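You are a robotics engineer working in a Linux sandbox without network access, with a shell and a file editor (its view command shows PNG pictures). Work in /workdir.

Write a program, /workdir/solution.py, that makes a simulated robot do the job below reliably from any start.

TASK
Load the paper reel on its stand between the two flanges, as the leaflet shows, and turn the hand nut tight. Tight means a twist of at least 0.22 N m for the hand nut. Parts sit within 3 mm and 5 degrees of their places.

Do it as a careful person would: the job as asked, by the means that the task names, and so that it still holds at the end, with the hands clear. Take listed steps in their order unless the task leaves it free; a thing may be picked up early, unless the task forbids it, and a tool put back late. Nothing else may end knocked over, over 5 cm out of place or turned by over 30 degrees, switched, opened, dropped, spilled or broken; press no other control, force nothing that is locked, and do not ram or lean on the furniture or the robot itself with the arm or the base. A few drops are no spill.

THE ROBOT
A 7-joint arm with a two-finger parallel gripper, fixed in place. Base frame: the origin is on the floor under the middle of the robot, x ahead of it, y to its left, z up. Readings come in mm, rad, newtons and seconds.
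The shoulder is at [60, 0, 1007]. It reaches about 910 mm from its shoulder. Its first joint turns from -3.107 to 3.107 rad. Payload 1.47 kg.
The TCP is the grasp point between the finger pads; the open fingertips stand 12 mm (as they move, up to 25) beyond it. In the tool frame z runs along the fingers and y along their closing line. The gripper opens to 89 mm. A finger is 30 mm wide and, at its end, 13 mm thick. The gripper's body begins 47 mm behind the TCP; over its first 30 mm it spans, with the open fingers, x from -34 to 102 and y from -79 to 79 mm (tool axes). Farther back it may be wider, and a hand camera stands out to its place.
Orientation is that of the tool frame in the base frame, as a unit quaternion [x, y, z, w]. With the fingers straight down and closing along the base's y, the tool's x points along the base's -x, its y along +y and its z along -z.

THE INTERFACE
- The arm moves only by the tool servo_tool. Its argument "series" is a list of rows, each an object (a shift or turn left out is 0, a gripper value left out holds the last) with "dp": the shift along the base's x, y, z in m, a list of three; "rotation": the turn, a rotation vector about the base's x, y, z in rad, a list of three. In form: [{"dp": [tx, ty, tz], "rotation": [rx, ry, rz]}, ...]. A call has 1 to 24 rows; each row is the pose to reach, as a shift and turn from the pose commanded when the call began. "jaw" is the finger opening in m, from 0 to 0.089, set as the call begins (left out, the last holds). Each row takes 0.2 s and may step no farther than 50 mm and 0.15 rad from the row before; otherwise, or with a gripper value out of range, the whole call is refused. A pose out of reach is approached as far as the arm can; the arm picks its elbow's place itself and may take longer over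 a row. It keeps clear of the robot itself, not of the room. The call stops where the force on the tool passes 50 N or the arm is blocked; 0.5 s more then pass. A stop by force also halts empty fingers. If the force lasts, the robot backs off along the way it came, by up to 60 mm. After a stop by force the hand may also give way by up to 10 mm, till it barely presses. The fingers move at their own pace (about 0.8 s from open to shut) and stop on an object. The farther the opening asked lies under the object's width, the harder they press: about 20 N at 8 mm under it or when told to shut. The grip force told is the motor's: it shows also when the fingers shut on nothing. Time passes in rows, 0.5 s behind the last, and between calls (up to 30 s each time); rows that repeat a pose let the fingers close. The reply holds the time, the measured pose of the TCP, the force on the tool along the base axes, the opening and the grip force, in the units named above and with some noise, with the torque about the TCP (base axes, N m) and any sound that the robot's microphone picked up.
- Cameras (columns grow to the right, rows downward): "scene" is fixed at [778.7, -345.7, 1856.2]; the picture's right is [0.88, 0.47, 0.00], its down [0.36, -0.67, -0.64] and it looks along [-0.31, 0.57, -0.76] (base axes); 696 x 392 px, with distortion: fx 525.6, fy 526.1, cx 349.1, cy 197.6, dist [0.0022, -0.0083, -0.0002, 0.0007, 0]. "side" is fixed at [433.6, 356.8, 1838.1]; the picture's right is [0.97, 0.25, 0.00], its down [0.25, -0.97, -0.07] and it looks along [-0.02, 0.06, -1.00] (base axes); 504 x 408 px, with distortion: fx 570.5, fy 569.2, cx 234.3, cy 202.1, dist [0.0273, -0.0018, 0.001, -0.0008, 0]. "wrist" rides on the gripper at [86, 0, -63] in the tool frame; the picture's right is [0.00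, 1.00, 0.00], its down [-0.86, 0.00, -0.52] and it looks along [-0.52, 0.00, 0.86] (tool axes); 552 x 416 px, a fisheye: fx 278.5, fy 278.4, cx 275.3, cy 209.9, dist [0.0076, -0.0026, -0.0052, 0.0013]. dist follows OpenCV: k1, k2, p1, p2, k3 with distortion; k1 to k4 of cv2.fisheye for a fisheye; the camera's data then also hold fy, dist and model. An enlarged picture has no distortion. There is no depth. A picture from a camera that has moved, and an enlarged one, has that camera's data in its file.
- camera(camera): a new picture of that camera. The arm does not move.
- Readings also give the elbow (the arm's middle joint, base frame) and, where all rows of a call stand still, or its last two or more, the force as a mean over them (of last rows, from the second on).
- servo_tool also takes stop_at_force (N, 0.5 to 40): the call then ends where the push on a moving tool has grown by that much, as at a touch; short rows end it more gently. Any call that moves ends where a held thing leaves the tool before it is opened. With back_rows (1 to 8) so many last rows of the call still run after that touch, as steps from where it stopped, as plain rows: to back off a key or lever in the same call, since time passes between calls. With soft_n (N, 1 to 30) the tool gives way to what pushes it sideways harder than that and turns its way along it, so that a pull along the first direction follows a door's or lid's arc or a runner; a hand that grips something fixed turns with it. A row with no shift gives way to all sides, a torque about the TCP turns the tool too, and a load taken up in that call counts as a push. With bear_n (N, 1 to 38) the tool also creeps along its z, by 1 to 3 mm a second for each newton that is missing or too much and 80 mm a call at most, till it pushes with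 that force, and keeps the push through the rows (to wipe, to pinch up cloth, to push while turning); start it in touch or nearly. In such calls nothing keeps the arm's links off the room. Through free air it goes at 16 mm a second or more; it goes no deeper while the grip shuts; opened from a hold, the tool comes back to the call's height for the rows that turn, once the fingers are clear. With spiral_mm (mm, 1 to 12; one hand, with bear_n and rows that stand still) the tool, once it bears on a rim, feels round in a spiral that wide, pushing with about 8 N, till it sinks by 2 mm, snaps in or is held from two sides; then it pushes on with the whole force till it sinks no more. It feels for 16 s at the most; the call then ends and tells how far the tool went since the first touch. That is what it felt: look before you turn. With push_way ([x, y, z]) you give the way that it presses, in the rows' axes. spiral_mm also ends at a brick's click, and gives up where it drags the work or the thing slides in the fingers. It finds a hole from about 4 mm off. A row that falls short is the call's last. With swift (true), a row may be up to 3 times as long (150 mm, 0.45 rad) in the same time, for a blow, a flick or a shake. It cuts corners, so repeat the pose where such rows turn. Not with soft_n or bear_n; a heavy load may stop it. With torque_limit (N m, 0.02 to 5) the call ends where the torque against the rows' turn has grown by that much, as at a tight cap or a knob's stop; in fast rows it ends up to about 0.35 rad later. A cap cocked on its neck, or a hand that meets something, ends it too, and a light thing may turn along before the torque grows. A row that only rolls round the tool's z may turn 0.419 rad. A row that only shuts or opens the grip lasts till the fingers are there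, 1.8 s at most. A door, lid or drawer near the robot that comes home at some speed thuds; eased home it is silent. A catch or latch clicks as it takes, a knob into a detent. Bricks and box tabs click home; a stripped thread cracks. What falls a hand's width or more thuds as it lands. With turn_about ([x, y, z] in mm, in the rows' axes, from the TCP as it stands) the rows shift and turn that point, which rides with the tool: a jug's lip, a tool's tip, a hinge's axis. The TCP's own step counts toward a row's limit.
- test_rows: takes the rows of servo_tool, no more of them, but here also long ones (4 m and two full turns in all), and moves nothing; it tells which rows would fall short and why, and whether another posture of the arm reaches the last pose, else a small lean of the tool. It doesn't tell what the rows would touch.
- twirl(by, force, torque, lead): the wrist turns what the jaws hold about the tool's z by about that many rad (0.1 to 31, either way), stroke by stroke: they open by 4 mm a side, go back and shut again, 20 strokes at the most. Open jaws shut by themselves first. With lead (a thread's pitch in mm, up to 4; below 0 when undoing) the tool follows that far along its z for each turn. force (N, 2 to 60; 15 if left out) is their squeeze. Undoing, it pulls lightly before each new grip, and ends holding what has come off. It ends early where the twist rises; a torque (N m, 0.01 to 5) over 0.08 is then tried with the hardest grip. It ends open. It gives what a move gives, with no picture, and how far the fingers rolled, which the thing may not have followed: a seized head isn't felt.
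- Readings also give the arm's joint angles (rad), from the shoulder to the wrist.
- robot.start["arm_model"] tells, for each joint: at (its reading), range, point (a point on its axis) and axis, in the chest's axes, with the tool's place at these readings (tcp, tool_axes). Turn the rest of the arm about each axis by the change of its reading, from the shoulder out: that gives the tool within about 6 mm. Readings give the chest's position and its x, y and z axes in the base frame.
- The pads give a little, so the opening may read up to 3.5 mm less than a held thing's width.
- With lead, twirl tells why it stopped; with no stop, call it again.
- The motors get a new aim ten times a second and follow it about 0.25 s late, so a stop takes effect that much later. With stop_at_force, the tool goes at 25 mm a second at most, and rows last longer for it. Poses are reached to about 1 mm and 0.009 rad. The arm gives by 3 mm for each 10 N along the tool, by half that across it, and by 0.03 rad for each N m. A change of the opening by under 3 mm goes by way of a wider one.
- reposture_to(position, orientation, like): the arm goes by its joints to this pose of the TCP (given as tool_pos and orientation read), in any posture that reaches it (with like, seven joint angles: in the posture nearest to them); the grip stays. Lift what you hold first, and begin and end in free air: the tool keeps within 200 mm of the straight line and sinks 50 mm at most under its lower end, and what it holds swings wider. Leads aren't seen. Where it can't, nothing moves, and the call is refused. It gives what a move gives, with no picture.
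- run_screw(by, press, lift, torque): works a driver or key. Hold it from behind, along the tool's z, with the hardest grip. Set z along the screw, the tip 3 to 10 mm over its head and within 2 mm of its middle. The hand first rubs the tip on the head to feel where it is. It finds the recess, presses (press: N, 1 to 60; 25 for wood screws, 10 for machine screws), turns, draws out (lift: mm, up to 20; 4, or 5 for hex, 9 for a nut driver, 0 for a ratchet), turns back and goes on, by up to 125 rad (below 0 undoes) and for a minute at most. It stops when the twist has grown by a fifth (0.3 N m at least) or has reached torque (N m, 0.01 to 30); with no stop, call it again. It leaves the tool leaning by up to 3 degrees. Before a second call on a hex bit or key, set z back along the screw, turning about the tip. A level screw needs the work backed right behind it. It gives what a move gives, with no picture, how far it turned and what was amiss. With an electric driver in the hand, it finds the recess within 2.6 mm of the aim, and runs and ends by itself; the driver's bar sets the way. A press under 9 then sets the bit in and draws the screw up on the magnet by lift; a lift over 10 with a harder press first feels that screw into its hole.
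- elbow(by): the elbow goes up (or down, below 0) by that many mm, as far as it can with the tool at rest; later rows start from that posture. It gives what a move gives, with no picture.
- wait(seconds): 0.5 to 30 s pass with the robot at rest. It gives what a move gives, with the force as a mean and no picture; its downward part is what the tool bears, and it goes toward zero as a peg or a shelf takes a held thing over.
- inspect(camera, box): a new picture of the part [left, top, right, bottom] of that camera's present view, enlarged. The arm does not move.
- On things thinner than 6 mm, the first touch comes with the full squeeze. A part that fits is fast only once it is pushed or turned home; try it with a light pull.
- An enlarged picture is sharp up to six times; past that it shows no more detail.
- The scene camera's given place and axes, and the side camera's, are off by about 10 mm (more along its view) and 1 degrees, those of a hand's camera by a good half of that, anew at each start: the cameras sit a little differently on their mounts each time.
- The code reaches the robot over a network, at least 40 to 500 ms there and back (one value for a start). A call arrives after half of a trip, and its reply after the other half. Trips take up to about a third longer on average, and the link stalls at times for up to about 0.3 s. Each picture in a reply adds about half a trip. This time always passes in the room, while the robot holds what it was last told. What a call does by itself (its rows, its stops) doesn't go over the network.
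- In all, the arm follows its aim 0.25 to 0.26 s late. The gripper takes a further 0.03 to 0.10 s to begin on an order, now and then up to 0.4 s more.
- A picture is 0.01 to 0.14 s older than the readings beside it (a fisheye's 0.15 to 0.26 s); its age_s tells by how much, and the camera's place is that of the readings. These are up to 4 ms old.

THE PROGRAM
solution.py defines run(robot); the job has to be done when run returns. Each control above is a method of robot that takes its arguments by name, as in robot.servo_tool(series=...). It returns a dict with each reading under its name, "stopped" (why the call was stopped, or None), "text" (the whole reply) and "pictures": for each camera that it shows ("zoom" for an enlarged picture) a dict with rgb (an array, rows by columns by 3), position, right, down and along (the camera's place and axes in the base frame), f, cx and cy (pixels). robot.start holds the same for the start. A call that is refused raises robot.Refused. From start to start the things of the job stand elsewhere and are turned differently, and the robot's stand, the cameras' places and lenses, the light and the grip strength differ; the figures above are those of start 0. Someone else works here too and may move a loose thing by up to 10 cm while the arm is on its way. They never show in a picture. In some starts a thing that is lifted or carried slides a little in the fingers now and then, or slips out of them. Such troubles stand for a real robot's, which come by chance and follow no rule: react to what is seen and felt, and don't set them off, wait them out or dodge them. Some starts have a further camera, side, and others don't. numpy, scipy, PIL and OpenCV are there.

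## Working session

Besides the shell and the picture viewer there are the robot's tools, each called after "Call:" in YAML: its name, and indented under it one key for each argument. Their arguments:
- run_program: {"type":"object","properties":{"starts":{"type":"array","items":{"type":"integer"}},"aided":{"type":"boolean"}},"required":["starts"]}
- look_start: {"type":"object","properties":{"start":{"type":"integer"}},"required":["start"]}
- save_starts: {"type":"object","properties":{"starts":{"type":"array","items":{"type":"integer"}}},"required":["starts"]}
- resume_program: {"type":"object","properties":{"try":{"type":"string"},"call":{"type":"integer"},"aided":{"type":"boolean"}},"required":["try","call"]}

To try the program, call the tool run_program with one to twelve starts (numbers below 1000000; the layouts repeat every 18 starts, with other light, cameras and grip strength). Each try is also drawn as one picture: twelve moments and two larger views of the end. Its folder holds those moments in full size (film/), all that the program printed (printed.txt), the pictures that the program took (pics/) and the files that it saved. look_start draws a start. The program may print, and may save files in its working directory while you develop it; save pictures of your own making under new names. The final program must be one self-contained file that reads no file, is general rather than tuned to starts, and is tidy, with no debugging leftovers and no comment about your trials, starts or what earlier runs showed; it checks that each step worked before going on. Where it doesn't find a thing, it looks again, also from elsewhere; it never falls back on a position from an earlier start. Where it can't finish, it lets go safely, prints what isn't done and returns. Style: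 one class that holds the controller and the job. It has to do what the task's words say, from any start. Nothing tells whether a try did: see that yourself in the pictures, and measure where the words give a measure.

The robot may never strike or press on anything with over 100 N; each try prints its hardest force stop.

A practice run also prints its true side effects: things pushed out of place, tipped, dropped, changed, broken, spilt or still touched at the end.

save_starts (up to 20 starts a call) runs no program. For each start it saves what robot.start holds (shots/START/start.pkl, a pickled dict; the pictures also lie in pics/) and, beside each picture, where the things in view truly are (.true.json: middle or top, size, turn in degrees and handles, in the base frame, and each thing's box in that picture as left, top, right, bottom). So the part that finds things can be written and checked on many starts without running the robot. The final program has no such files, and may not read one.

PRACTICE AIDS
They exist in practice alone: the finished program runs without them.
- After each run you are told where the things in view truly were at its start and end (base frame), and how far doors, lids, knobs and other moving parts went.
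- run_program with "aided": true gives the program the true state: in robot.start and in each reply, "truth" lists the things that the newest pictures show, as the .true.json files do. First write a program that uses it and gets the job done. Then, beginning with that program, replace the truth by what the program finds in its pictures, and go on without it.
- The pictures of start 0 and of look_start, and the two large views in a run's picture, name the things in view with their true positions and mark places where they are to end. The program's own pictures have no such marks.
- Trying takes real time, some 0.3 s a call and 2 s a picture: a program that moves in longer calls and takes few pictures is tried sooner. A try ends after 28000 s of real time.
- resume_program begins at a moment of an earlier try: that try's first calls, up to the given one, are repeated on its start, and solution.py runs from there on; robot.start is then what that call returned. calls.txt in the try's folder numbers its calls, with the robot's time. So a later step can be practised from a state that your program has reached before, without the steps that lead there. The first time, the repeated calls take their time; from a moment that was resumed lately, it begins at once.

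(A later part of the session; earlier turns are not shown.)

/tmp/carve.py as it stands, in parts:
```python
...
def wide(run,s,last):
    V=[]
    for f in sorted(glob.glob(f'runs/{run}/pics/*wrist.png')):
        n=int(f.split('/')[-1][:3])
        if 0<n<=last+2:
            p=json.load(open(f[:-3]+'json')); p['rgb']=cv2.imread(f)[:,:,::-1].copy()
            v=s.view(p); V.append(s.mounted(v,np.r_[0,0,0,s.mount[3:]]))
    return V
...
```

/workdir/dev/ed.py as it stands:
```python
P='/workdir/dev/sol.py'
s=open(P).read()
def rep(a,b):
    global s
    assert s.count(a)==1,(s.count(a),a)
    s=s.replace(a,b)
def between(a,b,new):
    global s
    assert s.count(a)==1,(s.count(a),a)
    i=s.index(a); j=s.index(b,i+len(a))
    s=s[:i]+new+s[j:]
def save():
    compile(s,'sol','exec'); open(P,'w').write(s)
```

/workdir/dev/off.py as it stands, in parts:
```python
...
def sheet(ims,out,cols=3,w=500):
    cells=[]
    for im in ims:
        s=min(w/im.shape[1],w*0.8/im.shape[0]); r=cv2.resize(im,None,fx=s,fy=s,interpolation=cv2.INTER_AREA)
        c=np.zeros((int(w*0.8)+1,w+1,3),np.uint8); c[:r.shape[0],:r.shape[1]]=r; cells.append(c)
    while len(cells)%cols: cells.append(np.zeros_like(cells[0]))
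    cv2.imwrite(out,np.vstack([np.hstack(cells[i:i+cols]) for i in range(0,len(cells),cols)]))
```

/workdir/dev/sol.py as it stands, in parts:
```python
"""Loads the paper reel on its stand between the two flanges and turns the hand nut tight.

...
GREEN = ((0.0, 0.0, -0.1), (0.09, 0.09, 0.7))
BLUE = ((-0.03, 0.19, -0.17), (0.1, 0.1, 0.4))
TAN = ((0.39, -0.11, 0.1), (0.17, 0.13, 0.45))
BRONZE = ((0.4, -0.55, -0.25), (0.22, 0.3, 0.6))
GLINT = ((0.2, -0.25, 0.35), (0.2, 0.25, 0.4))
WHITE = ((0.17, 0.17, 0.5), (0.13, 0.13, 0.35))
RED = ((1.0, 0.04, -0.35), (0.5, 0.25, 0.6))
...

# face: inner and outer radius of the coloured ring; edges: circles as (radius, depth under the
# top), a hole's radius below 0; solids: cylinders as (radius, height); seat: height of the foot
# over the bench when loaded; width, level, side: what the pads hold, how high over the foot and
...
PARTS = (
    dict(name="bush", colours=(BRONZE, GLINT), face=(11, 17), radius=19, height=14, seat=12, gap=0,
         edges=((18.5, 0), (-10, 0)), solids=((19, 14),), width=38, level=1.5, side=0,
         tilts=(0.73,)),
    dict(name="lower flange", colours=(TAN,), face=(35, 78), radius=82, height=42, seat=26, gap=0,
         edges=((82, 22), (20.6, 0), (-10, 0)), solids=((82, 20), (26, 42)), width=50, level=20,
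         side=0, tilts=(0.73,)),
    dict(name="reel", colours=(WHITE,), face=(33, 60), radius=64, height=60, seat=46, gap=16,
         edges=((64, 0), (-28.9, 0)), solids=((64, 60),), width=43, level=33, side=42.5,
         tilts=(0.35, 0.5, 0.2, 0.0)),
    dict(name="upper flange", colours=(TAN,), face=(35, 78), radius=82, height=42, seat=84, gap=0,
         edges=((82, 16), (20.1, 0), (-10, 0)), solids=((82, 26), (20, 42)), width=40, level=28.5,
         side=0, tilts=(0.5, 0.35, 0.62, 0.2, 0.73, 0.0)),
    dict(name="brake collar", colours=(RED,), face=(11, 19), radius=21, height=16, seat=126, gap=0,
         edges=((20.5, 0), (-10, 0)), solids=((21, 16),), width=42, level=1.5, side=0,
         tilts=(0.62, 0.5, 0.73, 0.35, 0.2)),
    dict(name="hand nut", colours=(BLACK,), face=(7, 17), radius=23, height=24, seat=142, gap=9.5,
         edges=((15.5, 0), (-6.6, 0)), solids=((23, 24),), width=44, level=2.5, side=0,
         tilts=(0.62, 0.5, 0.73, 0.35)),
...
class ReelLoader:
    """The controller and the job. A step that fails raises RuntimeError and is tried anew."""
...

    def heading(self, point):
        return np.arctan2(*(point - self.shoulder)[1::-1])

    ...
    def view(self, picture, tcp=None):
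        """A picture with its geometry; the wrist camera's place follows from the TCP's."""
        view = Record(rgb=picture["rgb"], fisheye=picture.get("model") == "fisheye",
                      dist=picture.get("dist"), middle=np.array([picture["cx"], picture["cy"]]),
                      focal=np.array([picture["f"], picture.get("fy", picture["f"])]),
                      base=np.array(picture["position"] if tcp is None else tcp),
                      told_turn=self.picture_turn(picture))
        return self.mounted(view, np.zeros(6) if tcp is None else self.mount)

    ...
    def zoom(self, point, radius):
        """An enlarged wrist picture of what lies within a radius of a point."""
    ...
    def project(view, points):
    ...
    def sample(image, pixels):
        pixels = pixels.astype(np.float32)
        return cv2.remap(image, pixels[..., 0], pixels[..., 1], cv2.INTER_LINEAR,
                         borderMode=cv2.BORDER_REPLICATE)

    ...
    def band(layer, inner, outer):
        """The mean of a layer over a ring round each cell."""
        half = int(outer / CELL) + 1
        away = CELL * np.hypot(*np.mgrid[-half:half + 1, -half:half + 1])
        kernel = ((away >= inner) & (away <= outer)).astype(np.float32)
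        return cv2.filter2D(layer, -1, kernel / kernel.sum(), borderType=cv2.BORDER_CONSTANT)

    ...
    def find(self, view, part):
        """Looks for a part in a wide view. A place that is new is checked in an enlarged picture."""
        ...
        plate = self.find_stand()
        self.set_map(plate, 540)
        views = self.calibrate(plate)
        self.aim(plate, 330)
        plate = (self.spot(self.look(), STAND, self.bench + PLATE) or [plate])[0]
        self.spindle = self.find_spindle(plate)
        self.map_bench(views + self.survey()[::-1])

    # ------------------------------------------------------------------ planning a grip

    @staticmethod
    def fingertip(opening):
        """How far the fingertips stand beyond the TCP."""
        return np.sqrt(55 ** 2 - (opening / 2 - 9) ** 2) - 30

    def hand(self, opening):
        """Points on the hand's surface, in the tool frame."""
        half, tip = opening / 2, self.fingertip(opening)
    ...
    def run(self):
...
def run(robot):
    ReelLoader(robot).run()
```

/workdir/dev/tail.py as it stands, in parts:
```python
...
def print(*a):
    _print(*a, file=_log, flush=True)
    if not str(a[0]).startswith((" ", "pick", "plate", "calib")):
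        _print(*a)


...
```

View /workdir/runs/026_start13/film.png

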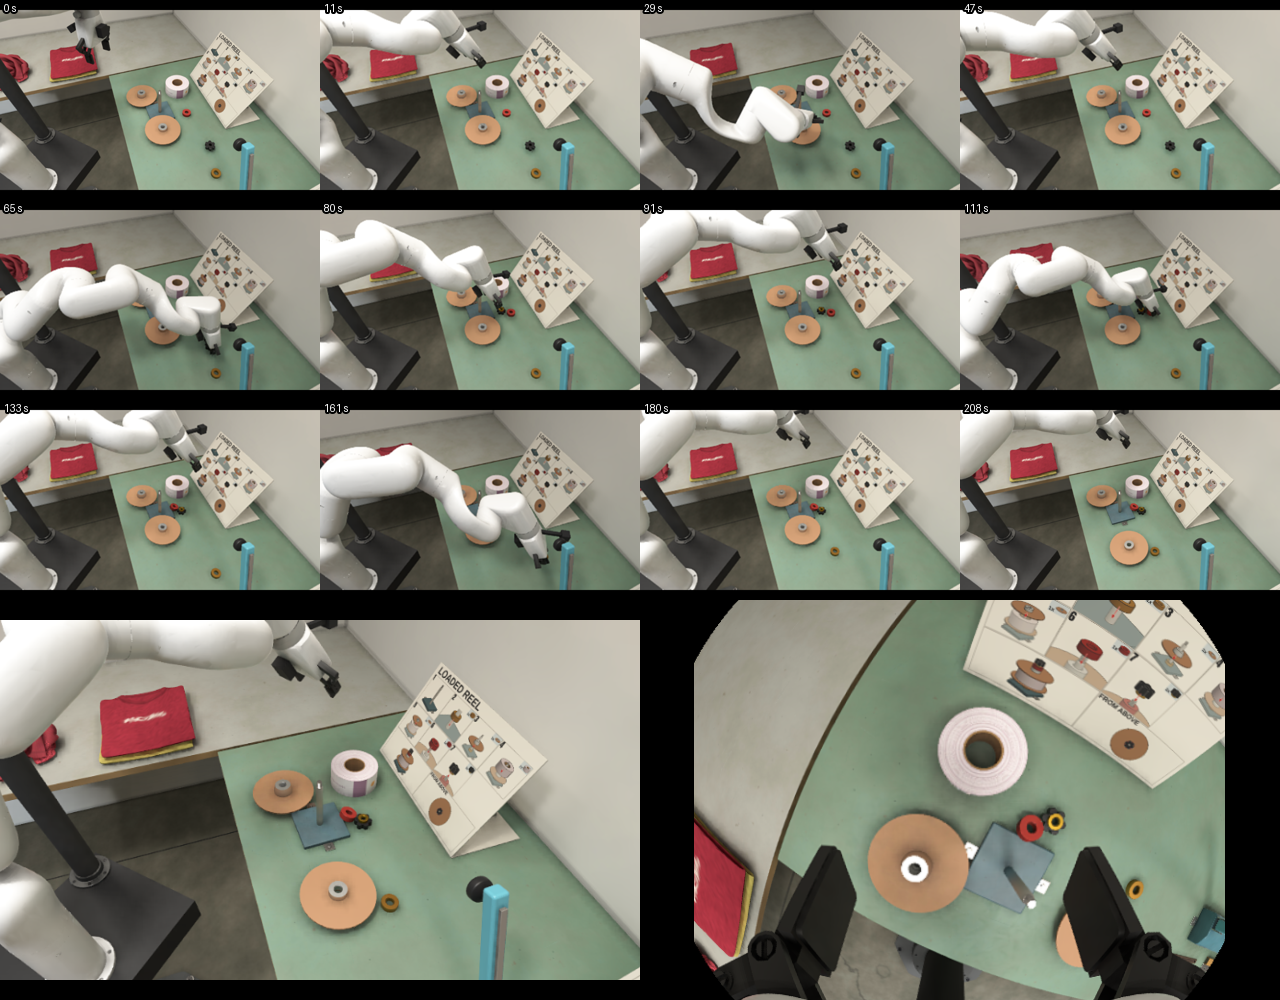

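```bash
cd /workdir; cat > dev/drops.py <<'E'
import sys,glob,json; sys.path.insert(0,'/workdir/dev')
from off import *
from sol import *
def state(run):
    f=sorted(glob.glob(f'{run}/state_*'))[0]
    s=ReelLoader.__new__(ReelLoader); s.__dict__.update(pickle.load(open(f,'rb')))
    for part,spec in zip(s.parts,PARTS): part.__dict__.update(spec); part.__dict__.setdefault('lean',np.zeros(2))
    return s
def load(pattern='runs/026_*'):
    out=[]
    for r in sorted(glob.glob(pattern)):
        for d in pickle.load(open(r+'/drops.pkl','rb')):
            s=state(r)
            for pair in d['far']:
                for v in pair:
                    if v: v.rgb=cv2.imdecode(v.rgb,1)
            out.append(Record(run=r[5:],s=s,part=[p for p in s.parts if p.name==d['name']][0],c=np.array(d['truth']['centre']),tilt=d['truth']['tilt'],wide=[w for w,z in d['far']],zoom=[z for w,z in d['far'] if z]))
    return out
E
cat > /tmp/e.py <<'E'
import sys; sys.path.insert(0,'/workdir/dev')
from ed import *
between('''    def chart(self, view, height):''','''    @staticmethod
    def likeness''','''    @staticmethod
    def tints(view):
        red, green, blue = cv2.split(np.log(cv2.GaussianBlur(view.rgb, (0, 0), 0.6).astype(np.float32) + 8))
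        return np.dstack([red - green, blue - green, (red + green + blue) / 3])

    def chart(self, view, height):
        """A picture laid out on a level plane, in colours relative to the bench's."""
        pixels = self.project(view, np.dstack([self.grid, np.full(self.workspace.shape, height)]))
        seen = ((pixels > 0) & (pixels < np.array(view.rgb.shape[1::-1]) - 1)).all(-1) & self.workspace
        tints = self.sample(self.tints(view), pixels)
        red, blue, bright = cv2.split(tints)
        bench = seen & (np.abs(red + blue + 0.38) < 0.22) & (np.abs(red - blue) < 0.4) & (bright > 3.9)
        if bench.sum() < 500:
            return np.full_like(tints, 9)
        for _ in range(3):
            view.bench = np.median(tints[bench], 0) if bench.any() else view.bench
            bench = seen & (np.abs(tints - view.bench) < [0.05, 0.05, 0.5]).all(-1)
        return np.where(seen[..., None], tints - view.bench, np.float32(9))

''')
save()
E
python3 /tmp/e.py; cat > /tmp/a.py <<'E'
import sys; sys.path.insert(0,'/workdir/dev')
from drops import *
D=load(); print(len(D))
ims=[]
for d in D:
    if d.part.radius<50 and (5<d.tilt<175 or abs(d.c[2]-740-d.part.height/2)>3 or (d.part.name=='hand nut' and d.tilt>5 and d.run[-1] in '27')) or (d.part.name=='bush' and d.run[-1] in '12'):
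        s=d.s; s.chart(d.wide[1],s.bench); z=d.zoom[1]
        t=s.tints(z)-d.wide[1].bench
        l=s.likeness(t,*d.part.colours); b=s.likeness(t,BRONZE,GLINT); g=s.likeness(t,GREEN,BLUE,TAN)
        im=z.rgb[:,:,::-1].copy(); cv2.putText(im,f'{d.run[9:]} {d.tilt}',(5,30),0,1,(255,255,255),2)
        ims+= [im,(np.dstack([g*0.6,b,l])*255).astype(np.uint8)]
sheet(ims,'/tmp/s.png',cols=8,w=230)
E
python3 /tmp/a.py
```

```text
50
```

View /tmp/s.png

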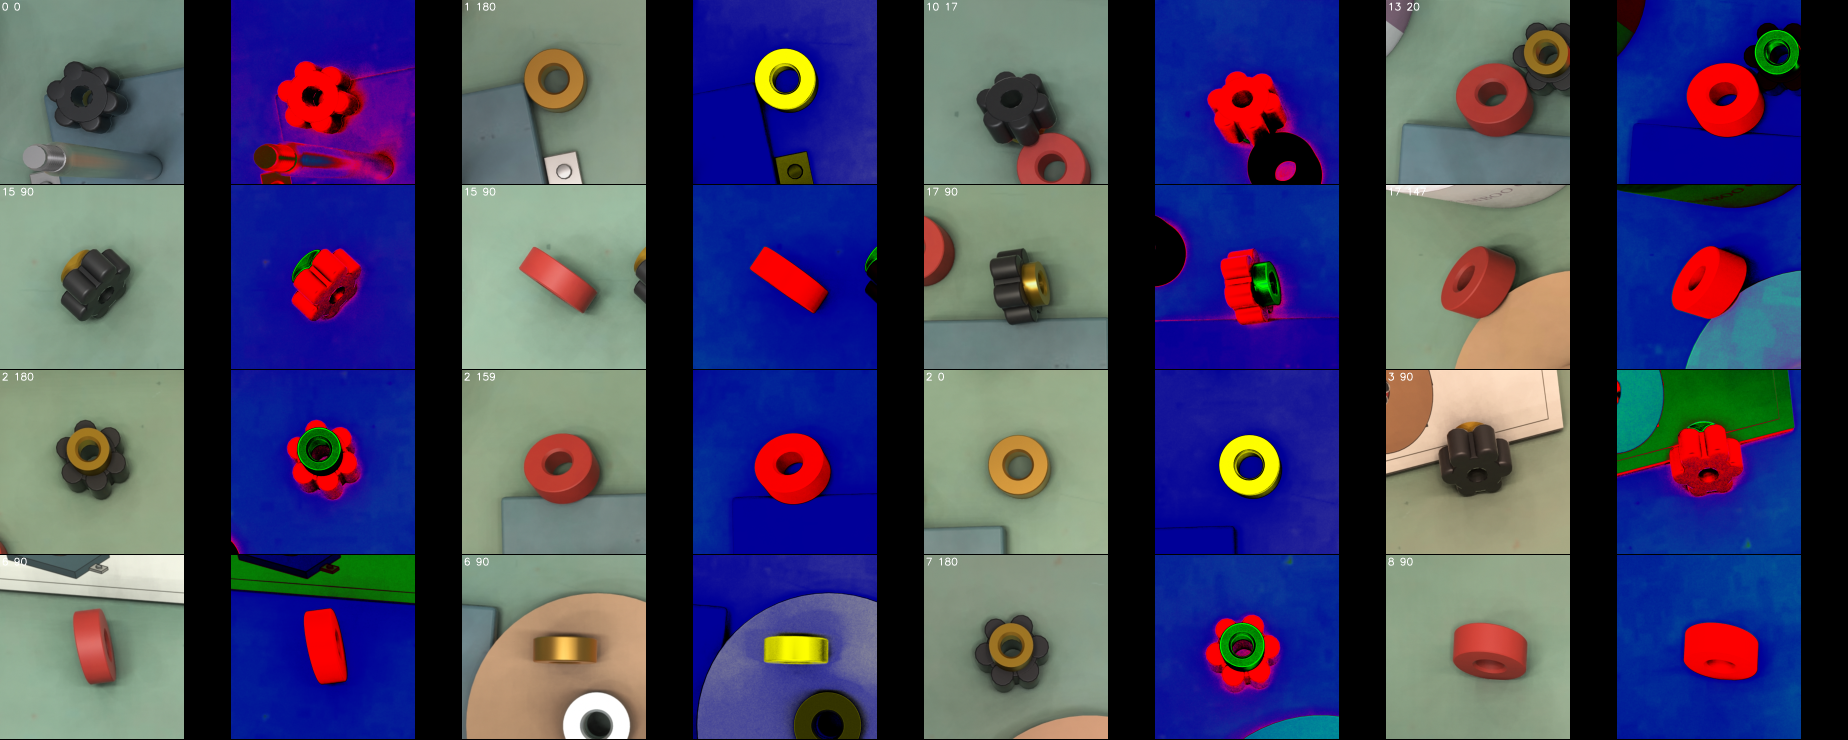

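```bash
cd /workdir; cat > /tmp/a.py <<'E'
import sys; sys.path.insert(0,'/workdir/dev')
from drops import *
D=load()
for d in D:
    if d.part.name=='hand nut' and d.tilt>60:
        s=d.s; T=[]
        for w,z in zip(d.wide,d.zoom):
            s.chart(w,s.bench); t=s.tints(z)-w.bench
            h,ww=t.shape[:2]; t=t[h//4:3*h//4,ww//4:3*ww//4]
            T.append(t[t[...,1]<-0.4])
        T=np.vstack(T); print(d.run,d.tilt,len(T),np.percentile(T,[10,50,90],axis=0).T.round(2).tolist())
E
python3 /tmp/a.py
```

```text
026_start1 180 65766 [[0.25, 0.41, 0.43], [-0.97, -0.91, -0.62], [-1.32, -0.55, -0.4]]
026_start15 90 22563 [[0.22, 0.38, 0.41], [-0.98, -0.91, -0.56], [-0.96, -0.58, -0.07]]
026_start17 90 22662 [[0.2, 0.36, 0.41], [-1.0, -0.9, -0.48], [-1.2, -0.73, -0.21]]
026_start2 180 63570 [[0.27, 0.39, 0.42], [-0.99, -0.91, -0.65], [-1.34, -0.47, -0.27]]
026_start3 90 10527 [[0.38, 0.41, 0.48], [-1.04, -0.94, -0.58], [-0.9, -0.59, -0.39]]
026_start5 180 64520 [[0.26, 0.41, 0.44], [-0.99, -0.92, -0.63], [-1.37, -0.54, -0.37]]
026_start6 180 56562 [[0.21, 0.38, 0.42], [-0.93, -0.87, -0.59], [-1.1, -0.27, 0.08]]
026_start7 180 66505 [[0.24, 0.39, 0.42], [-0.97, -0.89, -0.61], [-1.21, -0.45, -0.04]]
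026_start8 180 57407 [[0.25, 0.42, 0.44], [-1.0, -0.91, -0.65], [-1.35, -0.73, -0.56]]
```

```bash
cd /workdir; cat > /tmp/e.py <<'E'
import sys; sys.path.insert(0,'/workdir/dev')
from ed import *
rep('''WHITE = (''','''BRASS = ((0.37, -0.8, -0.55), (0.2, 0.35, 0.8))
WHITE = (''')
rep('''    # ------------------------------------------------------------------ planning a grip
''','''    # ------------------------------------------------------------------ finding a part that has fallen

    def sweep(self, views, part):
        """The place, at any height, where most views agree on a patch of the part's colour and size."""
        allowed = (self.room > 0) & (self.clutter < 600)
        for other in self.parts:
            if other is not part and other.colours == part.colours:
                allowed &= np.linalg.norm(self.grid - other.top[:2], axis=-1) > 35
        finds = []
        for height in self.bench + np.arange(10, 180, 12):
            likes = [self.likeness(self.chart(view, height), *part.colours) for view in views]
            like = np.sort(likes, 0)[1:3].mean(0)
            score = allowed * (self.band(like, 0, part.radius) - self.band(like, part.radius + 6, part.radius + 15))
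            finds.append((score.max(), np.r_[self.grid[np.unravel_index(score.argmax(), score.shape)], height]))
        print("   sweep", [round(float(f[0]), 2) for f in finds])  # DEBUG
        return max(finds, key=lambda find: find[0])[1]

    def cover(self, view, sums, middles, axes, radius, thickness):
        """Sums a layer, given by its running row sums, over the outline of a cylinder in many poses."""
        sight = self.unit(view.place - middles)
        axes = axes * np.sign((axes * sight).sum(1, keepdims=True))
        side = self.unit(np.cross(axes, sight))
        angle = np.linspace(0, 2 * np.pi, 49)[:, None, None]
        spokes = np.cos(angle) * side + np.sin(angle) * np.cross(side, axes)
        pixels = self.project(view, middles + radius * spokes - thickness / 2 * np.tanh(8 * np.sin(angle)) * axes)
        area = (self.sample(sums, (pixels[1:] + pixels[:-1]) / 2) * np.diff(pixels[..., 1], axis=0)).sum(0)
        return area * (np.linalg.norm(view.place - middles, axis=1) / view.focal[0]) ** 2

    def match(self, sights, part, guess):
        """The pose near a guess in which the part's outlines cover most of its colour in all views."""
        layers, dice = [], np.random.default_rng(0)
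        for view, bench in sights:
            tints = self.tints(view) - bench
            body, boss = self.likeness(tints, *part.colours), self.likeness(tints, BRASS) * (part is self.nut)
            layers.append((view, np.cumsum(2 * body + boss - 1, 1), np.cumsum(3 * boss + body - 1, 1)))
        middles, axes = np.tile(guess, (50, 1)), dice.normal(size=(50, 3))
        for spread in 0.75 ** np.arange(14):
            middles = np.repeat(middles, 24, 0) + spread * dice.normal(size=(1200, 3)) * [6, 6, 10]
            axes = self.unit(np.repeat(axes, 24, 0) + 0.5 * spread * dice.normal(size=(1200, 3)))
            axes *= dice.choice([-1, 1], (1200, 1))
            score = 20 * axes[:, 2]
            for view, body, boss in layers:
                score += self.cover(view, body, middles, axes, *part.body) / len(layers)
                if part is self.nut:
                    score += self.cover(view, boss, middles - 12 * axes, axes, 13, 8) / len(layers)
            best = np.argsort(-score)[:50]
            middles, axes = middles[best], axes[best]
        print("   match", middles[0].round(1), axes[0].round(2), round(score.max() / part.radius ** 2, 2))  # DEBUG
        if score.max() < 0.5 * part.radius ** 2:
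            raise RuntimeError(f"the {part.name} was not found")
        return middles[0], axes[0]

    # ------------------------------------------------------------------ planning a grip
''')
rep('''    def heading(self, point):''','''    @staticmethod
    def unit(vectors):
        return vectors / np.linalg.norm(vectors, axis=-1, keepdims=True)

    def heading(self, point):''')
rep('edges=((18.5, 0), (-10, 0)), solids','body=(19, 14), edges=((18.5, 0), (-10, 0)), solids')
rep('edges=((82, 22), (20.6, 0)','body=(82, 4), edges=((82, 22), (20.6, 0)')
rep('edges=((64, 0), (-28.9','body=(64, 60), edges=((64, 0), (-28.9')
rep('edges=((82, 16), (20.1, 0)','body=(82, 4), edges=((82, 16), (20.1, 0)')
rep('edges=((20.5, 0), (-10, 0))','body=(21, 16), edges=((20.5, 0), (-10, 0))')
rep('edges=((15.5, 0), (-6.6, 0))','body=(20.5, 16), edges=((15.5, 0), (-6.6, 0))')
save()
E
python3 /tmp/e.py; cat > /tmp/a.py <<'E'
import sys,time,builtins; sys.path.insert(0,'/workdir/dev')
from drops import *
import sol
from multiprocessing import Pool
D=load()
def one(i):
    d=D[i]; s=d.s; p=d.part; log=[]
    sol.print=lambda *a: log.append(a)
    t0=time.process_time()
    g=s.sweep(d.wide,p); t1=time.process_time()
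    try: m,a=s.match([(z,w.bench) for w,z in zip(d.wide[-len(d.zoom):],d.zoom)],p,g)
    except RuntimeError as e: m,a=log[-1][1:3]
    off={'hand nut':4,'lower flange':-3,'upper flange':3}.get(p.name,0)
    tilt=np.degrees(np.arccos(a[2])); want=d.tilt if p.name=='hand nut' else min(d.tilt,180-d.tilt)
    return f"{d.run:12}{p.name:13} sweep {max(log[0][1]):.2f} err {(g-d.c).round(0)} fit err {(m-off*a-d.c).round(1)} tilt {tilt:.0f}/{want} q {log[-1][3]} t {t1-t0:.1f} {time.process_time()-t1:.1f}"
cv2.setNumThreads(1)
with Pool(4) as P: print('\n'.join(sorted(P.map(one,range(len(D))),key=lambda l:l[12:25])))
E
nproc; time python3 /tmp/a.py
```

```text
2
026_start0  brake collar  sweep 0.87 err [1. 1. 2.] fit err [ 0.   0.2 -0.1] tilt 3/0 q 3.0 t 6.1 0.7
026_start1  brake collar  sweep 0.87 err [-2.  1.  2.] fit err [-0.7 -0.6 -0.9] tilt 2/0 q 2.9 t 5.9 0.7
026_start10 brake collar  sweep 0.87 err [ 1. -0.  2.] fit err [ 1.  -0.5 -0.9] tilt 3/0 q 3.22 t 5.9 0.7
026_start13 brake collar  sweep 0.86 err [-0.  3. -4.] fit err [-0.3  0.4  0.1] tilt 20/20 q 3.04 t 6.0 0.7
026_start15 brake collar  sweep 0.60 err [-1.  1.  2.] fit err [-0.2  0.5 -0.3] tilt 89/90 q 2.29 t 5.6 0.8
026_start17 brake collar  sweep 0.79 err [-5.  4. -7.] fit err [-0.3 -0.2  0.4] tilt 34/33 q 3.54 t 5.8 0.9
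026_start2  brake collar  sweep 0.88 err [-1.  2. -4.] fit err [-0.1  0.4 -0.6] tilt 26/21 q 2.89 t 5.6 0.7
026_start3  brake collar  sweep 0.88 err [0. 2. 2.] fit err [-0.1  0.9 -0.3] tilt 8/0 q 3.46 t 5.8 0.7
026_start6  brake collar  sweep 0.57 err [1. 3. 2.] fit err [ 0.8  1.  -0.9] tilt 89/90 q 2.37 t 5.4 0.7
026_start7  brake collar  sweep 0.86 err [-1.  2.  2.] fit err [ 0.4 -0.1 -1. ] tilt 4/0 q 2.61 t 5.4 0.6
026_start8  brake collar  sweep 0.69 err [  4.  -0. -10.] fit err [ 1.4 -0.8 -0.3] tilt 89/90 q 2.78 t 5.7 0.7
026_start0  bush          sweep 0.65 err [-1.  3.  3.] fit err [-1.   0.6  1.7] tilt 43/0 q 0.48 t 6.4 0.8
026_start1  bush          sweep 0.71 err [-2.  0.  3.] fit err [-0.  -0.9  1.8] tilt 36/0 q 1.51 t 6.2 0.8
026_start10 bush          sweep 0.68 err [-0.  2.  3.] fit err [ 0.9 -0.2  0.2] tilt 11/0 q 2.77 t 6.4 0.8
026_start13 bush          sweep 0.66 err [-1.  1.  3.] fit err [ 0.3 -1.4  1.2] tilt 22/0 q 2.55 t 6.1 0.8
026_start15 bush          sweep 0.66 err [-1. -1.  3.] fit err [ 0.1 -0.7  0.3] tilt 7/0 q 2.9 t 5.9 0.8
026_start17 bush          sweep 0.64 err [-3. -1.  3.] fit err [-0.4 -0.9  2.2] tilt 30/0 q 1.71 t 5.9 0.8
026_start2  bush          sweep 0.72 err [-1.  2.  4.] fit err [ 0.7  0.1 -0.7] tilt 10/0 q 2.01 t 6.0 0.8
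026_start3  bush          sweep 0.68 err [-1.  1.  3.] fit err [-0.5  0.1  1.1] tilt 13/0 q 2.07 t 5.9 0.8
026_start5  bush          sweep 0.70 err [-1.  1.  3.] fit err [ 0.4  0.  -0.1] tilt 8/0 q 1.94 t 5.8 0.8
026_start6  bush          sweep 0.43 err [-166.  200.  -22.] fit err [-172.8  208.2  -21.2] tilt 0/90 q 0.06 t 5.8 0.8
026_start7  bush          sweep 0.75 err [-0.  1.  3.] fit err [-0.8 -0.8 -0.1] tilt 28/0 q 1.28 t 6.3 0.9
026_start8  bush          sweep 0.67 err [ 3. -2.  3.] fit err [ 0.8 -1.8  1.9] tilt 11/0 q 2.93 t 5.7 0.8
026_start0  hand nut      sweep 0.77 err [ 2.  2. -2.] fit err [-1.1 -0.7  3.1] tilt 33/0 q 1.97 t 6.1 1.2
026_start0  hand nut      sweep 0.73 err [-1.  8. -2.] fit err [-2.8  4.6  3.3] tilt 38/0 q 2.05 t 5.8 1.2
026_start0  hand nut      sweep 0.71 err [-1.  3. -2.] fit err [-0.1  4.  -0. ] tilt 40/0 q 1.71 t 6.1 1.2
026_start1  hand nut      sweep 0.77 err [ 1.  3. -2.] fit err [-0.8 -0.5  2.1] tilt 33/0 q 2.21 t 5.8 1.2
026_start1  hand nut      sweep 0.40 err [-399. -222.   22.] fit err [-388.4 -199.    87.8] tilt 0/180 q 0.04 t 6.2 1.2
026_start10 hand nut      sweep 0.72 err [ 1.  4. -5.] fit err [ 0.7 -1.   4.3] tilt 44/17 q 1.66 t 5.9 1.4
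026_start15 hand nut      sweep 0.44 err [-226. -251.   38.] fit err [-265.9 -215.6   23.9] tilt 71/90 q -0.44 t 5.6 1.2
026_start17 hand nut      sweep 0.41 err [-3.  1.  2.] fit err [-0.   0.4 -0.2] tilt 89/90 q 1.54 t 5.6 1.1
026_start2  hand nut      sweep 0.43 err [-277. -273.   35.] fit err [-303.6 -235.3   47. ] tilt 120/180 q -0.23 t 5.6 1.1
026_start3  hand nut      sweep 0.51 err [-3. -1.  2.] fit err [ 3.2  1.3 -2.1] tilt 95/90 q 2.78 t 5.6 1.2
026_start5  hand nut      sweep 0.35 err [-413. -143.  106.] fit err [-404.8 -145.9  112.4] tilt 0/180 q 0.04 t 5.4 1.1
026_start6  hand nut      sweep 0.39 err [-299.  -61.   22.] fit err [-310.6  -31.5   23.6] tilt 0/180 q 0.04 t 5.4 1.1
026_start7  hand nut      sweep 0.76 err [-3.  3. 10.] fit err [0.2 2.3 5.4] tilt 152/0 q 3.0 t 5.5 1.1
026_start7  hand nut      sweep 0.43 err [-450.   11.  166.] fit err [-442.6   28.5  154.1] tilt 0/180 q 0.04 t 5.8 1.0
026_start8  hand nut      sweep 0.80 err [ 2.  3. -2.] fit err [3.9 2.4 1.2] tilt 57/0 q 2.26 t 5.3 1.1
026_start8  hand nut      sweep 0.43 err [-332. -272.  142.] fit err [-323.7 -275.   148.4] tilt 0/180 q 0.04 t 5.6 1.2
026_start10 lower flange  sweep 0.90 err [ -2.   1. -11.] fit err [-0.2 -0.1 -3.5] tilt 3/0 q 2.65 t 6.4 0.8
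026_start15 lower flange  sweep 0.89 err [ -1.   4. -11.] fit err [-1.   1.6 -3.7] tilt 2/0 q 2.66 t 6.2 0.7
026_start3  lower flange  sweep 0.82 err [ -3.   0. -11.] fit err [ -2.4  -1.7 -14.1] tilt 10/0 q 1.94 t 5.6 0.7
026_start6  lower flange  sweep 0.90 err [ -4.   3. -11.] fit err [-1.1  1.2 -2.6] tilt 1/0 q 2.9 t 5.8 0.7
026_start17 reel          sweep 0.79 err [ 1.  1. 28.] fit err [-0.6  2.6 -3.5] tilt 12/0 q 2.07 t 5.8 0.7
026_start8  reel          sweep 0.77 err [ 2. -0. 28.] fit err [-0.6  7.2 -8.7] tilt 23/0 q 2.55 t 5.6 0.7
026_start0  upper flange  sweep 0.90 err [0. 2. 1.] fit err [-0.9 -0.  -1.7] tilt 1/0 q 2.34 t 5.9 0.7
026_start1  upper flange  sweep 0.89 err [-1.  0.  1.] fit err [-0.2  0.   0.5] tilt 2/0 q 2.12 t 6.6 0.8
026_start2  upper flange  sweep 0.89 err [2. 0. 2.] fit err [ 0.8 -0.2 -2.9] tilt 2/0 q 2.5 t 5.9 0.7
026_start5  upper flange  sweep 0.88 err [-0.  1.  1.] fit err [ 0.5 -0.5 -0.6] tilt 1/0 q 2.01 t 6.0 0.7
026_start7  upper flange  sweep 0.90 err [1. 1. 1.] fit err [-0.1 -0.1 -1. ] tilt 1/0 q 2.32 t 5.5 0.7
real	3m0.097s
user	5m12.739s
sys	0m28.114s
```

```bash
cd /workdir; cat > /tmp/b.py <<'E'
import sys,time; sys.path.insert(0,'/workdir/dev')
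from drops import *
import sol
sol.print=lambda *a:None
D=load()
ims=[]
for run,name,k in (('t0','bush',0),('t1','bush',0),('t0','hand nut',0),('t8','hand nut',0),('t7','hand nut',0),('t8','reel',0),('t3','lower flange',0)):
    d=[d for d in D if d.run.endswith(run) and d.part.name==name][k]; s=d.s
    for w,z in zip(d.wide,d.zoom):
        s.chart(w,s.bench); t=s.tints(z)-w.bench
        l=s.likeness(t,*d.part.colours); b=s.likeness(t,BRASS); g=s.likeness(t,GREEN,BLUE,TAN)
        ims+= [z.rgb[:,:,::-1].copy(),(np.dstack([g*0.6,b,l])*255).astype(np.uint8)]
sheet(ims,'/tmp/s.png',cols=10,w=190)
E
python3 /tmp/b.py
```

```text
(no output)
```

View /tmp/s.png

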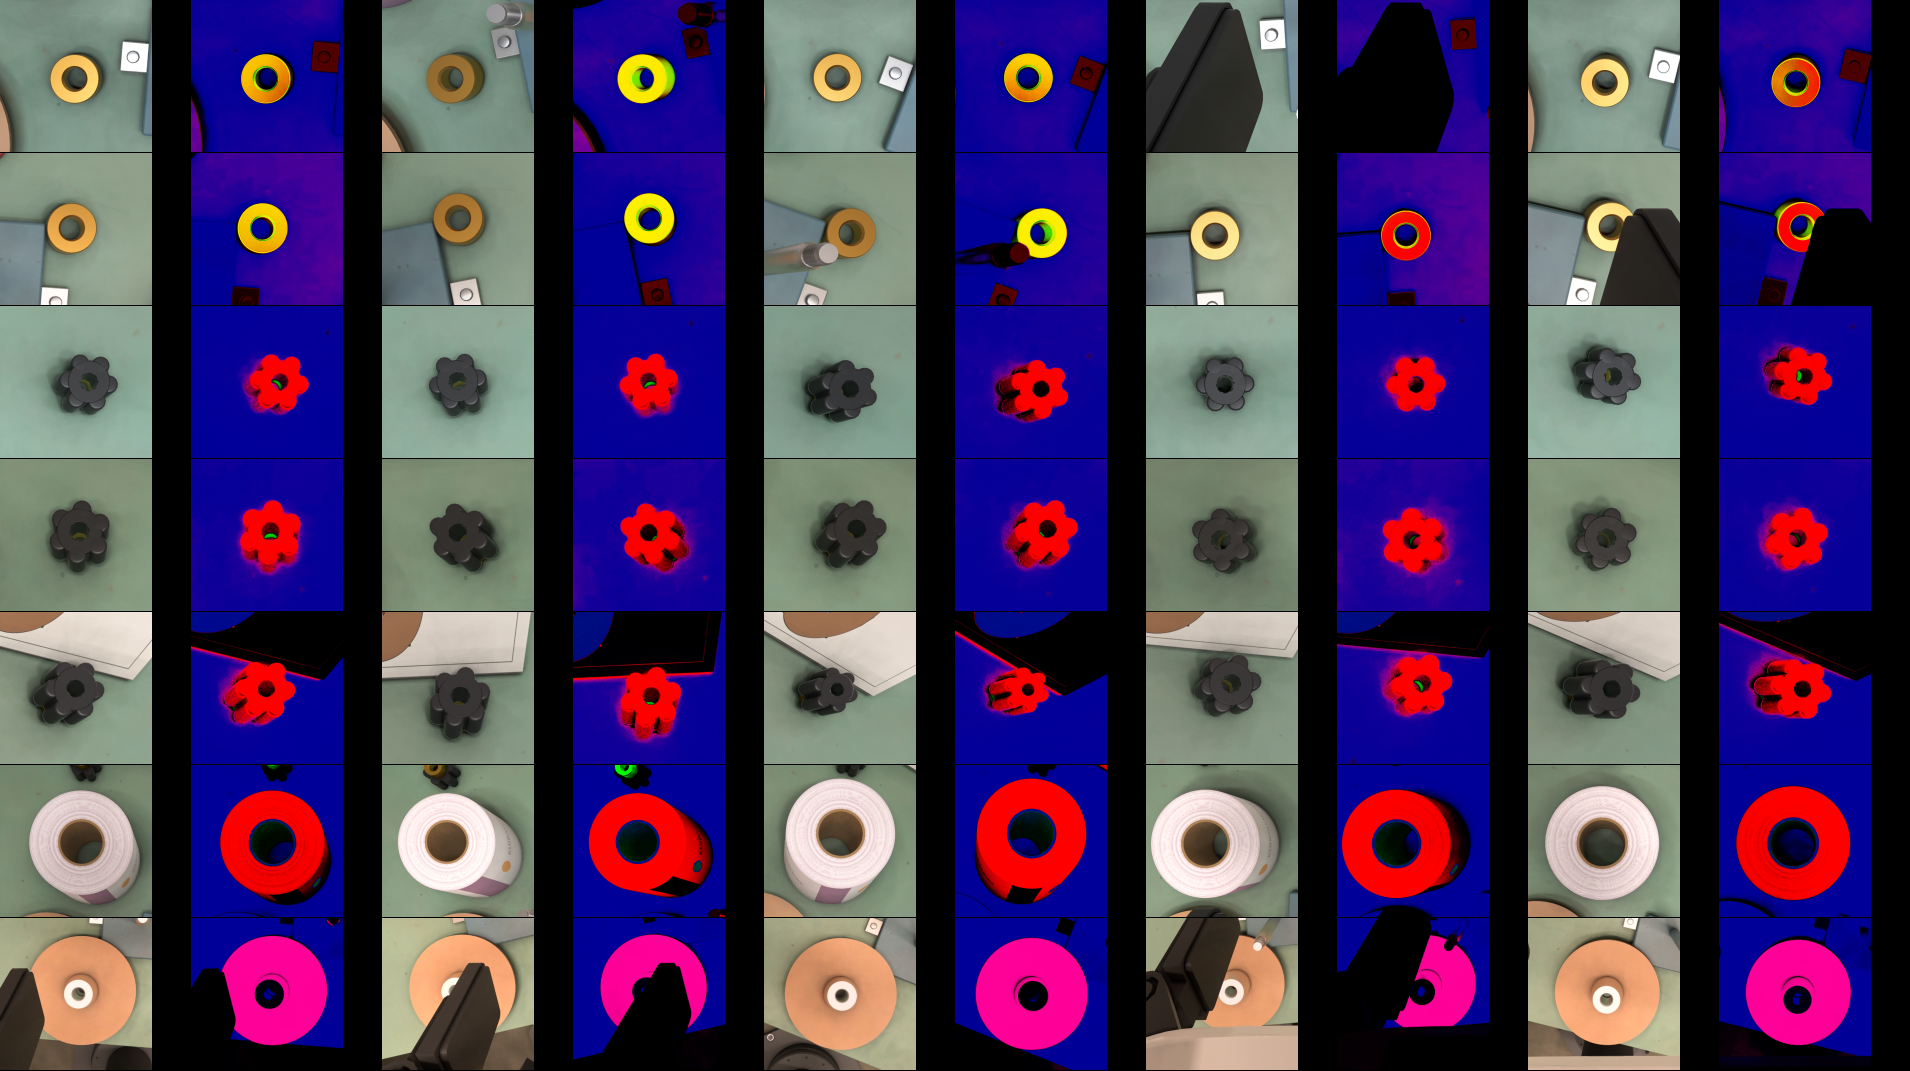

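```bash
cd /workdir; cat > /tmp/e.py <<'E'
import sys; sys.path.insert(0,'/workdir/dev')
from ed import *
between('''    @staticmethod
    def tints(view):''','''    def chart(self''','''    def tints(self, view):
        """A picture's colours as logarithms. Where the open fingers hide things, they match nothing."""
        red, green, blue = cv2.split(np.log(cv2.GaussianBlur(view.rgb, (0, 0), 0.6).astype(np.float32) + 8))
        tints = np.dstack([red - green, blue - green, (red + green + blue) / 3])
        for side in (-1, 1):
            finger = np.array([(x, side * y, z) for x in (-17, 17) for y, z in ((41, 15), (60, 15), (34, -47), (80, -47))])
            corners = self.project(view, view.base + (view.told_turn * self.lens_turn.inv()).apply(finger))
            if view.on_hand:
                cv2.fillConvexPoly(tints, cv2.convexHull(np.int32(corners)), (99, 99, 99))
        return tints

''')
rep('''                      base=np.array(picture["position"] if tcp is None else tcp),
''','''                      base=np.array(picture["position"] if tcp is None else tcp), on_hand=tcp is not None,
''')
between('''    def sweep(self''','''    def cover(''','''    def evidence(self, tints, part):
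        """Near 1 where a colour is the part's, near -1 where it is that of something under it, else 0."""
        under = (GREEN, BLUE) if part.radius > 80 else (GREEN, BLUE, TAN)
        return self.likeness(tints, *part.colours, *part.shades) - self.likeness(tints, *under)

    def sweep(self, views, part):
        """The place, at any height, where the views agree on a patch of the part's colour and size."""
        allowed = (self.room > 0) & (self.clutter < 600)
        for other in self.parts:
            if other is not part and other.colours == part.colours:
                allowed &= np.linalg.norm(self.grid - other.top[:2], axis=-1) > 35
        finds = []
        for height in self.bench + np.arange(10, 180, 14):
            layer = np.mean([self.evidence(self.chart(view, height), part) for view in views], 0)
            around = self.band(np.maximum(layer, 0), part.radius + 6, part.radius + 15)
            score = allowed * (self.band(layer, 0, 0.85 * part.radius) - 2 * around)
            finds.append((score.max(), np.r_[self.grid[np.unravel_index(score.argmax(), score.shape)], height]))
        print("   sweep", [round(float(f[0]), 2) for f in finds])  # DEBUG
        return max(finds, key=lambda find: find[0])[1]

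''')
between('''    def cover(''','''    # ------------------------------------------------------------------ planning a grip''','''    def cover(self, layers, middles, axes, radius, thickness):
        """For many poses of a cylinder, the area of a layer inside its outline, as a mean over views."""
        angle, areas = np.linspace(0, 2 * np.pi, 49)[:, None, None], []
        for view, layer in layers:
            sight = view.place - middles
            facing = axes * np.sign((axes * sight).sum(1, keepdims=True))
            side = self.unit(np.cross(facing, sight))
            spokes = np.cos(angle) * side + np.sin(angle) * np.cross(side, facing)
            pixels = self.project(view, middles + radius * spokes - thickness / 2 * np.tanh(8 * np.sin(angle)) * facing)
            strips = self.sample(np.cumsum(layer, 1), (pixels[1:] + pixels[:-1]) / 2) * np.diff(pixels[..., 1], axis=0)
            areas.append(strips.sum(0) * (sight ** 2).sum(1) / view.focal[0] ** 2)
        return np.mean(areas, 0)

    def match(self, sights, part, guess):
        """The middle and axis, near a guess, with which the part's outline best covers its colour."""
        layers = [(view, self.evidence(tints, part)) for view, tints in sights]
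        dice = np.random.default_rng(0)
        middles, axes = np.tile(guess, (50, 1)), dice.normal(size=(50, 3))
        for spread in 0.75 ** np.arange(14):
            middles = np.repeat(middles, 24, 0) + spread * dice.normal(size=(1200, 3)) * [6, 6, 10]
            axes = self.unit(np.repeat(axes, 24, 0) + 0.5 * spread * dice.normal(size=(1200, 3)))
            score = self.cover(layers, middles, axes, *part.body) / part.radius ** 2
            best = np.argsort(-score)[:50]
            middles, axes = middles[best], axes[best]
        ends = np.array([[1], [-1]]) * axes[0] * np.sign(axes[0, 2])
        brass = self.cover([(view, self.likeness(tints, BRASS)) for view, tints in sights], middles[0] - 12 * ends, ends, 13, 8)
        print("   match", middles[0].round(1), ends[0].round(2), round(score.max(), 2), brass.round(0))  # DEBUG
        if score.max() < 0.5:
            raise RuntimeError(f"the {part.name} was not found")
        return middles[0], ends[int(part is self.nut and brass[1] > max(brass[0], 80))]

''')
rep('''
# face: inner''','''DARK = ((0.12, 0.1, -1.5), (0.18, 0.18, 0.6))

# face: inner''')
for n,sh in (('bush','(BRASS,)'),('lower flange','()'),('reel','()'),('upper flange','()'),('brake collar','()'),('hand nut','(DARK,)')):
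    rep(f'dict(name="{n}", ',f'dict(name="{n}", shades={sh}, ')
save()
E
python3 /tmp/e.py; sed -i 's/if v: v.rgb=cv2.imdecode(v.rgb,1)/if v: v.rgb=cv2.imdecode(v.rgb,1); v.on_hand=True/' dev/drops.py
cat > /tmp/a.py <<'E'
import sys,time,builtins; sys.path.insert(0,'/workdir/dev')
from drops import *
import sol
from multiprocessing import Pool
D=load(); mode=sys.argv[1]
def one(i):
    d=D[i]; s=d.s; p=d.part; log=[]
    sol.print=lambda *a: log.append(a)
    if mode=='sweep':
        g=s.sweep(d.wide,p); return f"{d.run:12}{p.name:13} tilt {d.tilt} sweep {max(log[0][1]):.2f} err {(g-d.c).round(0)}"
    g=d.c+np.random.default_rng(i).normal(0,1,3)*[3,3,8]
    for w in d.wide: s.chart(w,s.bench)
    try: m,a=s.match([(z,s.tints(z)-w.bench) for w,z in zip(d.wide[-len(d.zoom):],d.zoom)],p,g)
    except RuntimeError as e: m,a=log[-1][1:3]
    off={'hand nut':4,'lower flange':-3,'upper flange':3}.get(p.name,0)
    tilt=np.degrees(np.arccos(a[2])); want=d.tilt if p.name=='hand nut' else min(d.tilt,180-d.tilt)
    return f"{d.run:12}{p.name:13} err {(m-off*a-d.c).round(1)} tilt {tilt:.0f}/{want} q {log[-1][3]} {log[-1][4] if p.name=='hand nut' else ''}"
cv2.setNumThreads(1)
sel=[i for i,d in enumerate(D) if len(sys.argv)<3 or any(k in d.part.name for k in sys.argv[2:])]
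with Pool(2) as P: print('\n'.join(sorted(P.map(one,sel),key=lambda l:l[12:25])))
E
cp /tmp/a.py dev/evloc.py; time python3 dev/evloc.py match; python3 /tmp/b.py
```

```text
026_start0  brake collar  err [ 0.1  0.2 -0.2] tilt 2/0 q 3.36 
026_start1  brake collar  err [-0.7 -0.2 -1.2] tilt 3/0 q 3.3 
026_start10 brake collar  err [ 1.  -0.6 -0.9] tilt 5/0 q 3.64 
026_start13 brake collar  err [-0.4  0.3  0.2] tilt 19/20 q 3.48 
026_start15 brake collar  err [-0.2  0.4 -0.5] tilt 90/90 q 2.55 
026_start17 brake collar  err [-0.6  0.  -0.7] tilt 33/33 q 3.87 
026_start2  brake collar  err [-0.1  0.4 -0.5] tilt 24/21 q 3.34 
026_start3  brake collar  err [-0.1  1.  -0.9] tilt 4/0 q 3.9 
026_start6  brake collar  err [ 0.7  1.  -1.3] tilt 90/90 q 2.73 
026_start7  brake collar  err [ 0.1 -0.1 -1. ] tilt 3/0 q 3.18 
026_start8  brake collar  err [ 1.3 -0.7 -0.5] tilt 90/90 q 3.1 
026_start0  bush          err [-0.4  0.8 -1. ] tilt 3/0 q 2.08 
026_start1  bush          err [-0.6 -0.6 -0.3] tilt 2/0 q 2.0 
026_start10 bush          err [ 1.3  0.2 -1.5] tilt 3/0 q 4.1 
026_start13 bush          err [ 0.5 -0.8 -2. ] tilt 2/0 q 2.96 
026_start15 bush          err [ 0.3 -0.5 -0.6] tilt 3/0 q 3.97 
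026_start17 bush          err [-0.6 -0.1 -0.5] tilt 3/0 q 2.61 
026_start2  bush          err [ 0.4  0.3 -0.5] tilt 1/0 q 2.84 
026_start3  bush          err [-0.1  0.3 -1. ] tilt 1/0 q 3.12 
026_start5  bush          err [ 0.1  0.2 -0.2] tilt 1/0 q 2.83 
026_start6  bush          err [ 0.5  0.2 -1.3] tilt 90/90 q 1.55 
026_start7  bush          err [ 0.4 -0.3 -1.5] tilt 2/0 q 2.37 
026_start8  bush          err [ 0.9 -1.4  0.6] tilt 2/0 q 3.39 
026_start0  hand nut      err [ 4.2  0.7 -1.7] tilt 60/0 q 2.94 [10.  9.]
026_start0  hand nut      err [-0.5  3.8 -3.5] tilt 9/0 q 2.75 [7. 7.]
026_start0  hand nut      err [ 0.5  1.2 -5.7] tilt 5/0 q 2.53 [1. 0.]
026_start1  hand nut      err [ 3.6  2.2 -2.8] tilt 58/0 q 3.41 [10.  9.]
026_start1  hand nut      err [ 0.5  2.1 -1.3] tilt 178/180 q 2.05 [298. 668.]
026_start10 hand nut      err [ 2.8  2.1 -4.7] tilt 38/17 q 2.94 [7. 6.]
026_start15 hand nut      err [ 1.   1.6 -1.5] tilt 94/90 q 1.64 [ -0. 190.]
026_start17 hand nut      err [ 0.6  0.  -1.5] tilt 91/90 q 1.56 [ -0. 163.]
026_start2  hand nut      err [ 0.4  0.7 -0.7] tilt 159/180 q 1.6 [328. 477.]
026_start3  hand nut      err [ 5.4  5.4 -4.3] tilt 65/90 q 3.57 [122.  -0.]
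026_start5  hand nut      err [1.3 1.7 1.1] tilt 170/180 q 1.92 [282. 570.]
026_start6  hand nut      err [ 0.1 -0.1 -2. ] tilt 157/180 q 1.49 [307. 412.]
026_start7  hand nut      err [ 4.1 -0.  -4. ] tilt 26/0 q 4.98 [5. 4.]
026_start7  hand nut      err [ 4.1  2.1 -8.5] tilt 44/180 q 1.66 [345. 300.]
026_start8  hand nut      err [ 4.3  3.2 -2.8] tilt 40/0 q 3.26 [8. 7.]
026_start8  hand nut      err [ 3.7 -0.1 -2.2] tilt 148/180 q 1.66 [219. 449.]
026_start10 lower flange  err [ 0.   0.2 -8. ] tilt 4/0 q 3.0 
026_start15 lower flange  err [-0.6  1.9 -7.9] tilt 5/0 q 3.0 
026_start3  lower flange  err [-1.3 -0.3 -9.3] tilt 6/0 q 2.38 
026_start6  lower flange  err [ -2.4   2.5 -15.8] tilt 9/0 q 3.21 
026_start17 reel          err [ 0.3  2.2 -3.4] tilt 5/0 q 3.03 
026_start8  reel          err [ 0.8  2.9 -2.7] tilt 3/0 q 3.77 
026_start0  upper flange  err [ 0.4 -0.5 -9. ] tilt 6/0 q 2.66 
026_start1  upper flange  err [ 1.3 -0.3 -8.9] tilt 6/0 q 2.55 
026_start2  upper flange  err [ 0.8 -0.3 -5.4] tilt 4/0 q 2.94 
026_start5  upper flange  err [-0.  -1.3 -4.9] tilt 4/0 q 2.52 
026_start7  upper flange  err [ 0.6  0.7 -5.5] tilt 4/0 q 2.73 
real	0m52.265s
user	1m23.461s
sys	0m9.498s
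```

```bash
cd /workdir; sed -i 's/strips.sum(0) \* (sight \*\* 2).sum(1) \//strips.sum(0) * (sight ** 2).sum(1).mean() \//' dev/sol.py; cat > /tmp/b.py <<'E'
import sys,time; sys.path.insert(0,'/workdir/dev')
from drops import *
import sol
sol.print=lambda *a:None
D=load()
ims=[]
for run,name,k in (('t0','hand nut',0),('t1','hand nut',0),('t7','hand nut',0),('t7','hand nut',1),('t3','hand nut',0),('t6','hand nut',0)):
    d=[d for d in D if d.run.endswith(run) and d.part.name==name][k]; s=d.s
    for w,z in list(zip(d.wide,d.zoom))[:3]:
        s.chart(w,s.bench); t=s.tints(z)-w.bench
        e=s.evidence(t,d.part); h,ww=e.shape; c=(slice(h//6,5*h//6),slice(ww//6,5*ww//6))
        ims+= [np.clip(z.rgb[:,:,::-1][c]*1.5,0,255).astype(np.uint8),cv2.applyColorMap(np.uint8(127+127*e[c]),cv2.COLORMAP_TURBO),cv2.applyColorMap(np.uint8(np.clip(60+700*(t[c][...,0]+t[c][...,1])/2,0,255)),cv2.COLORMAP_TURBO)]
sheet(ims,'/tmp/s.png',cols=9,w=210)
E
python3 /tmp/b.py
```

```text
(no output)
```

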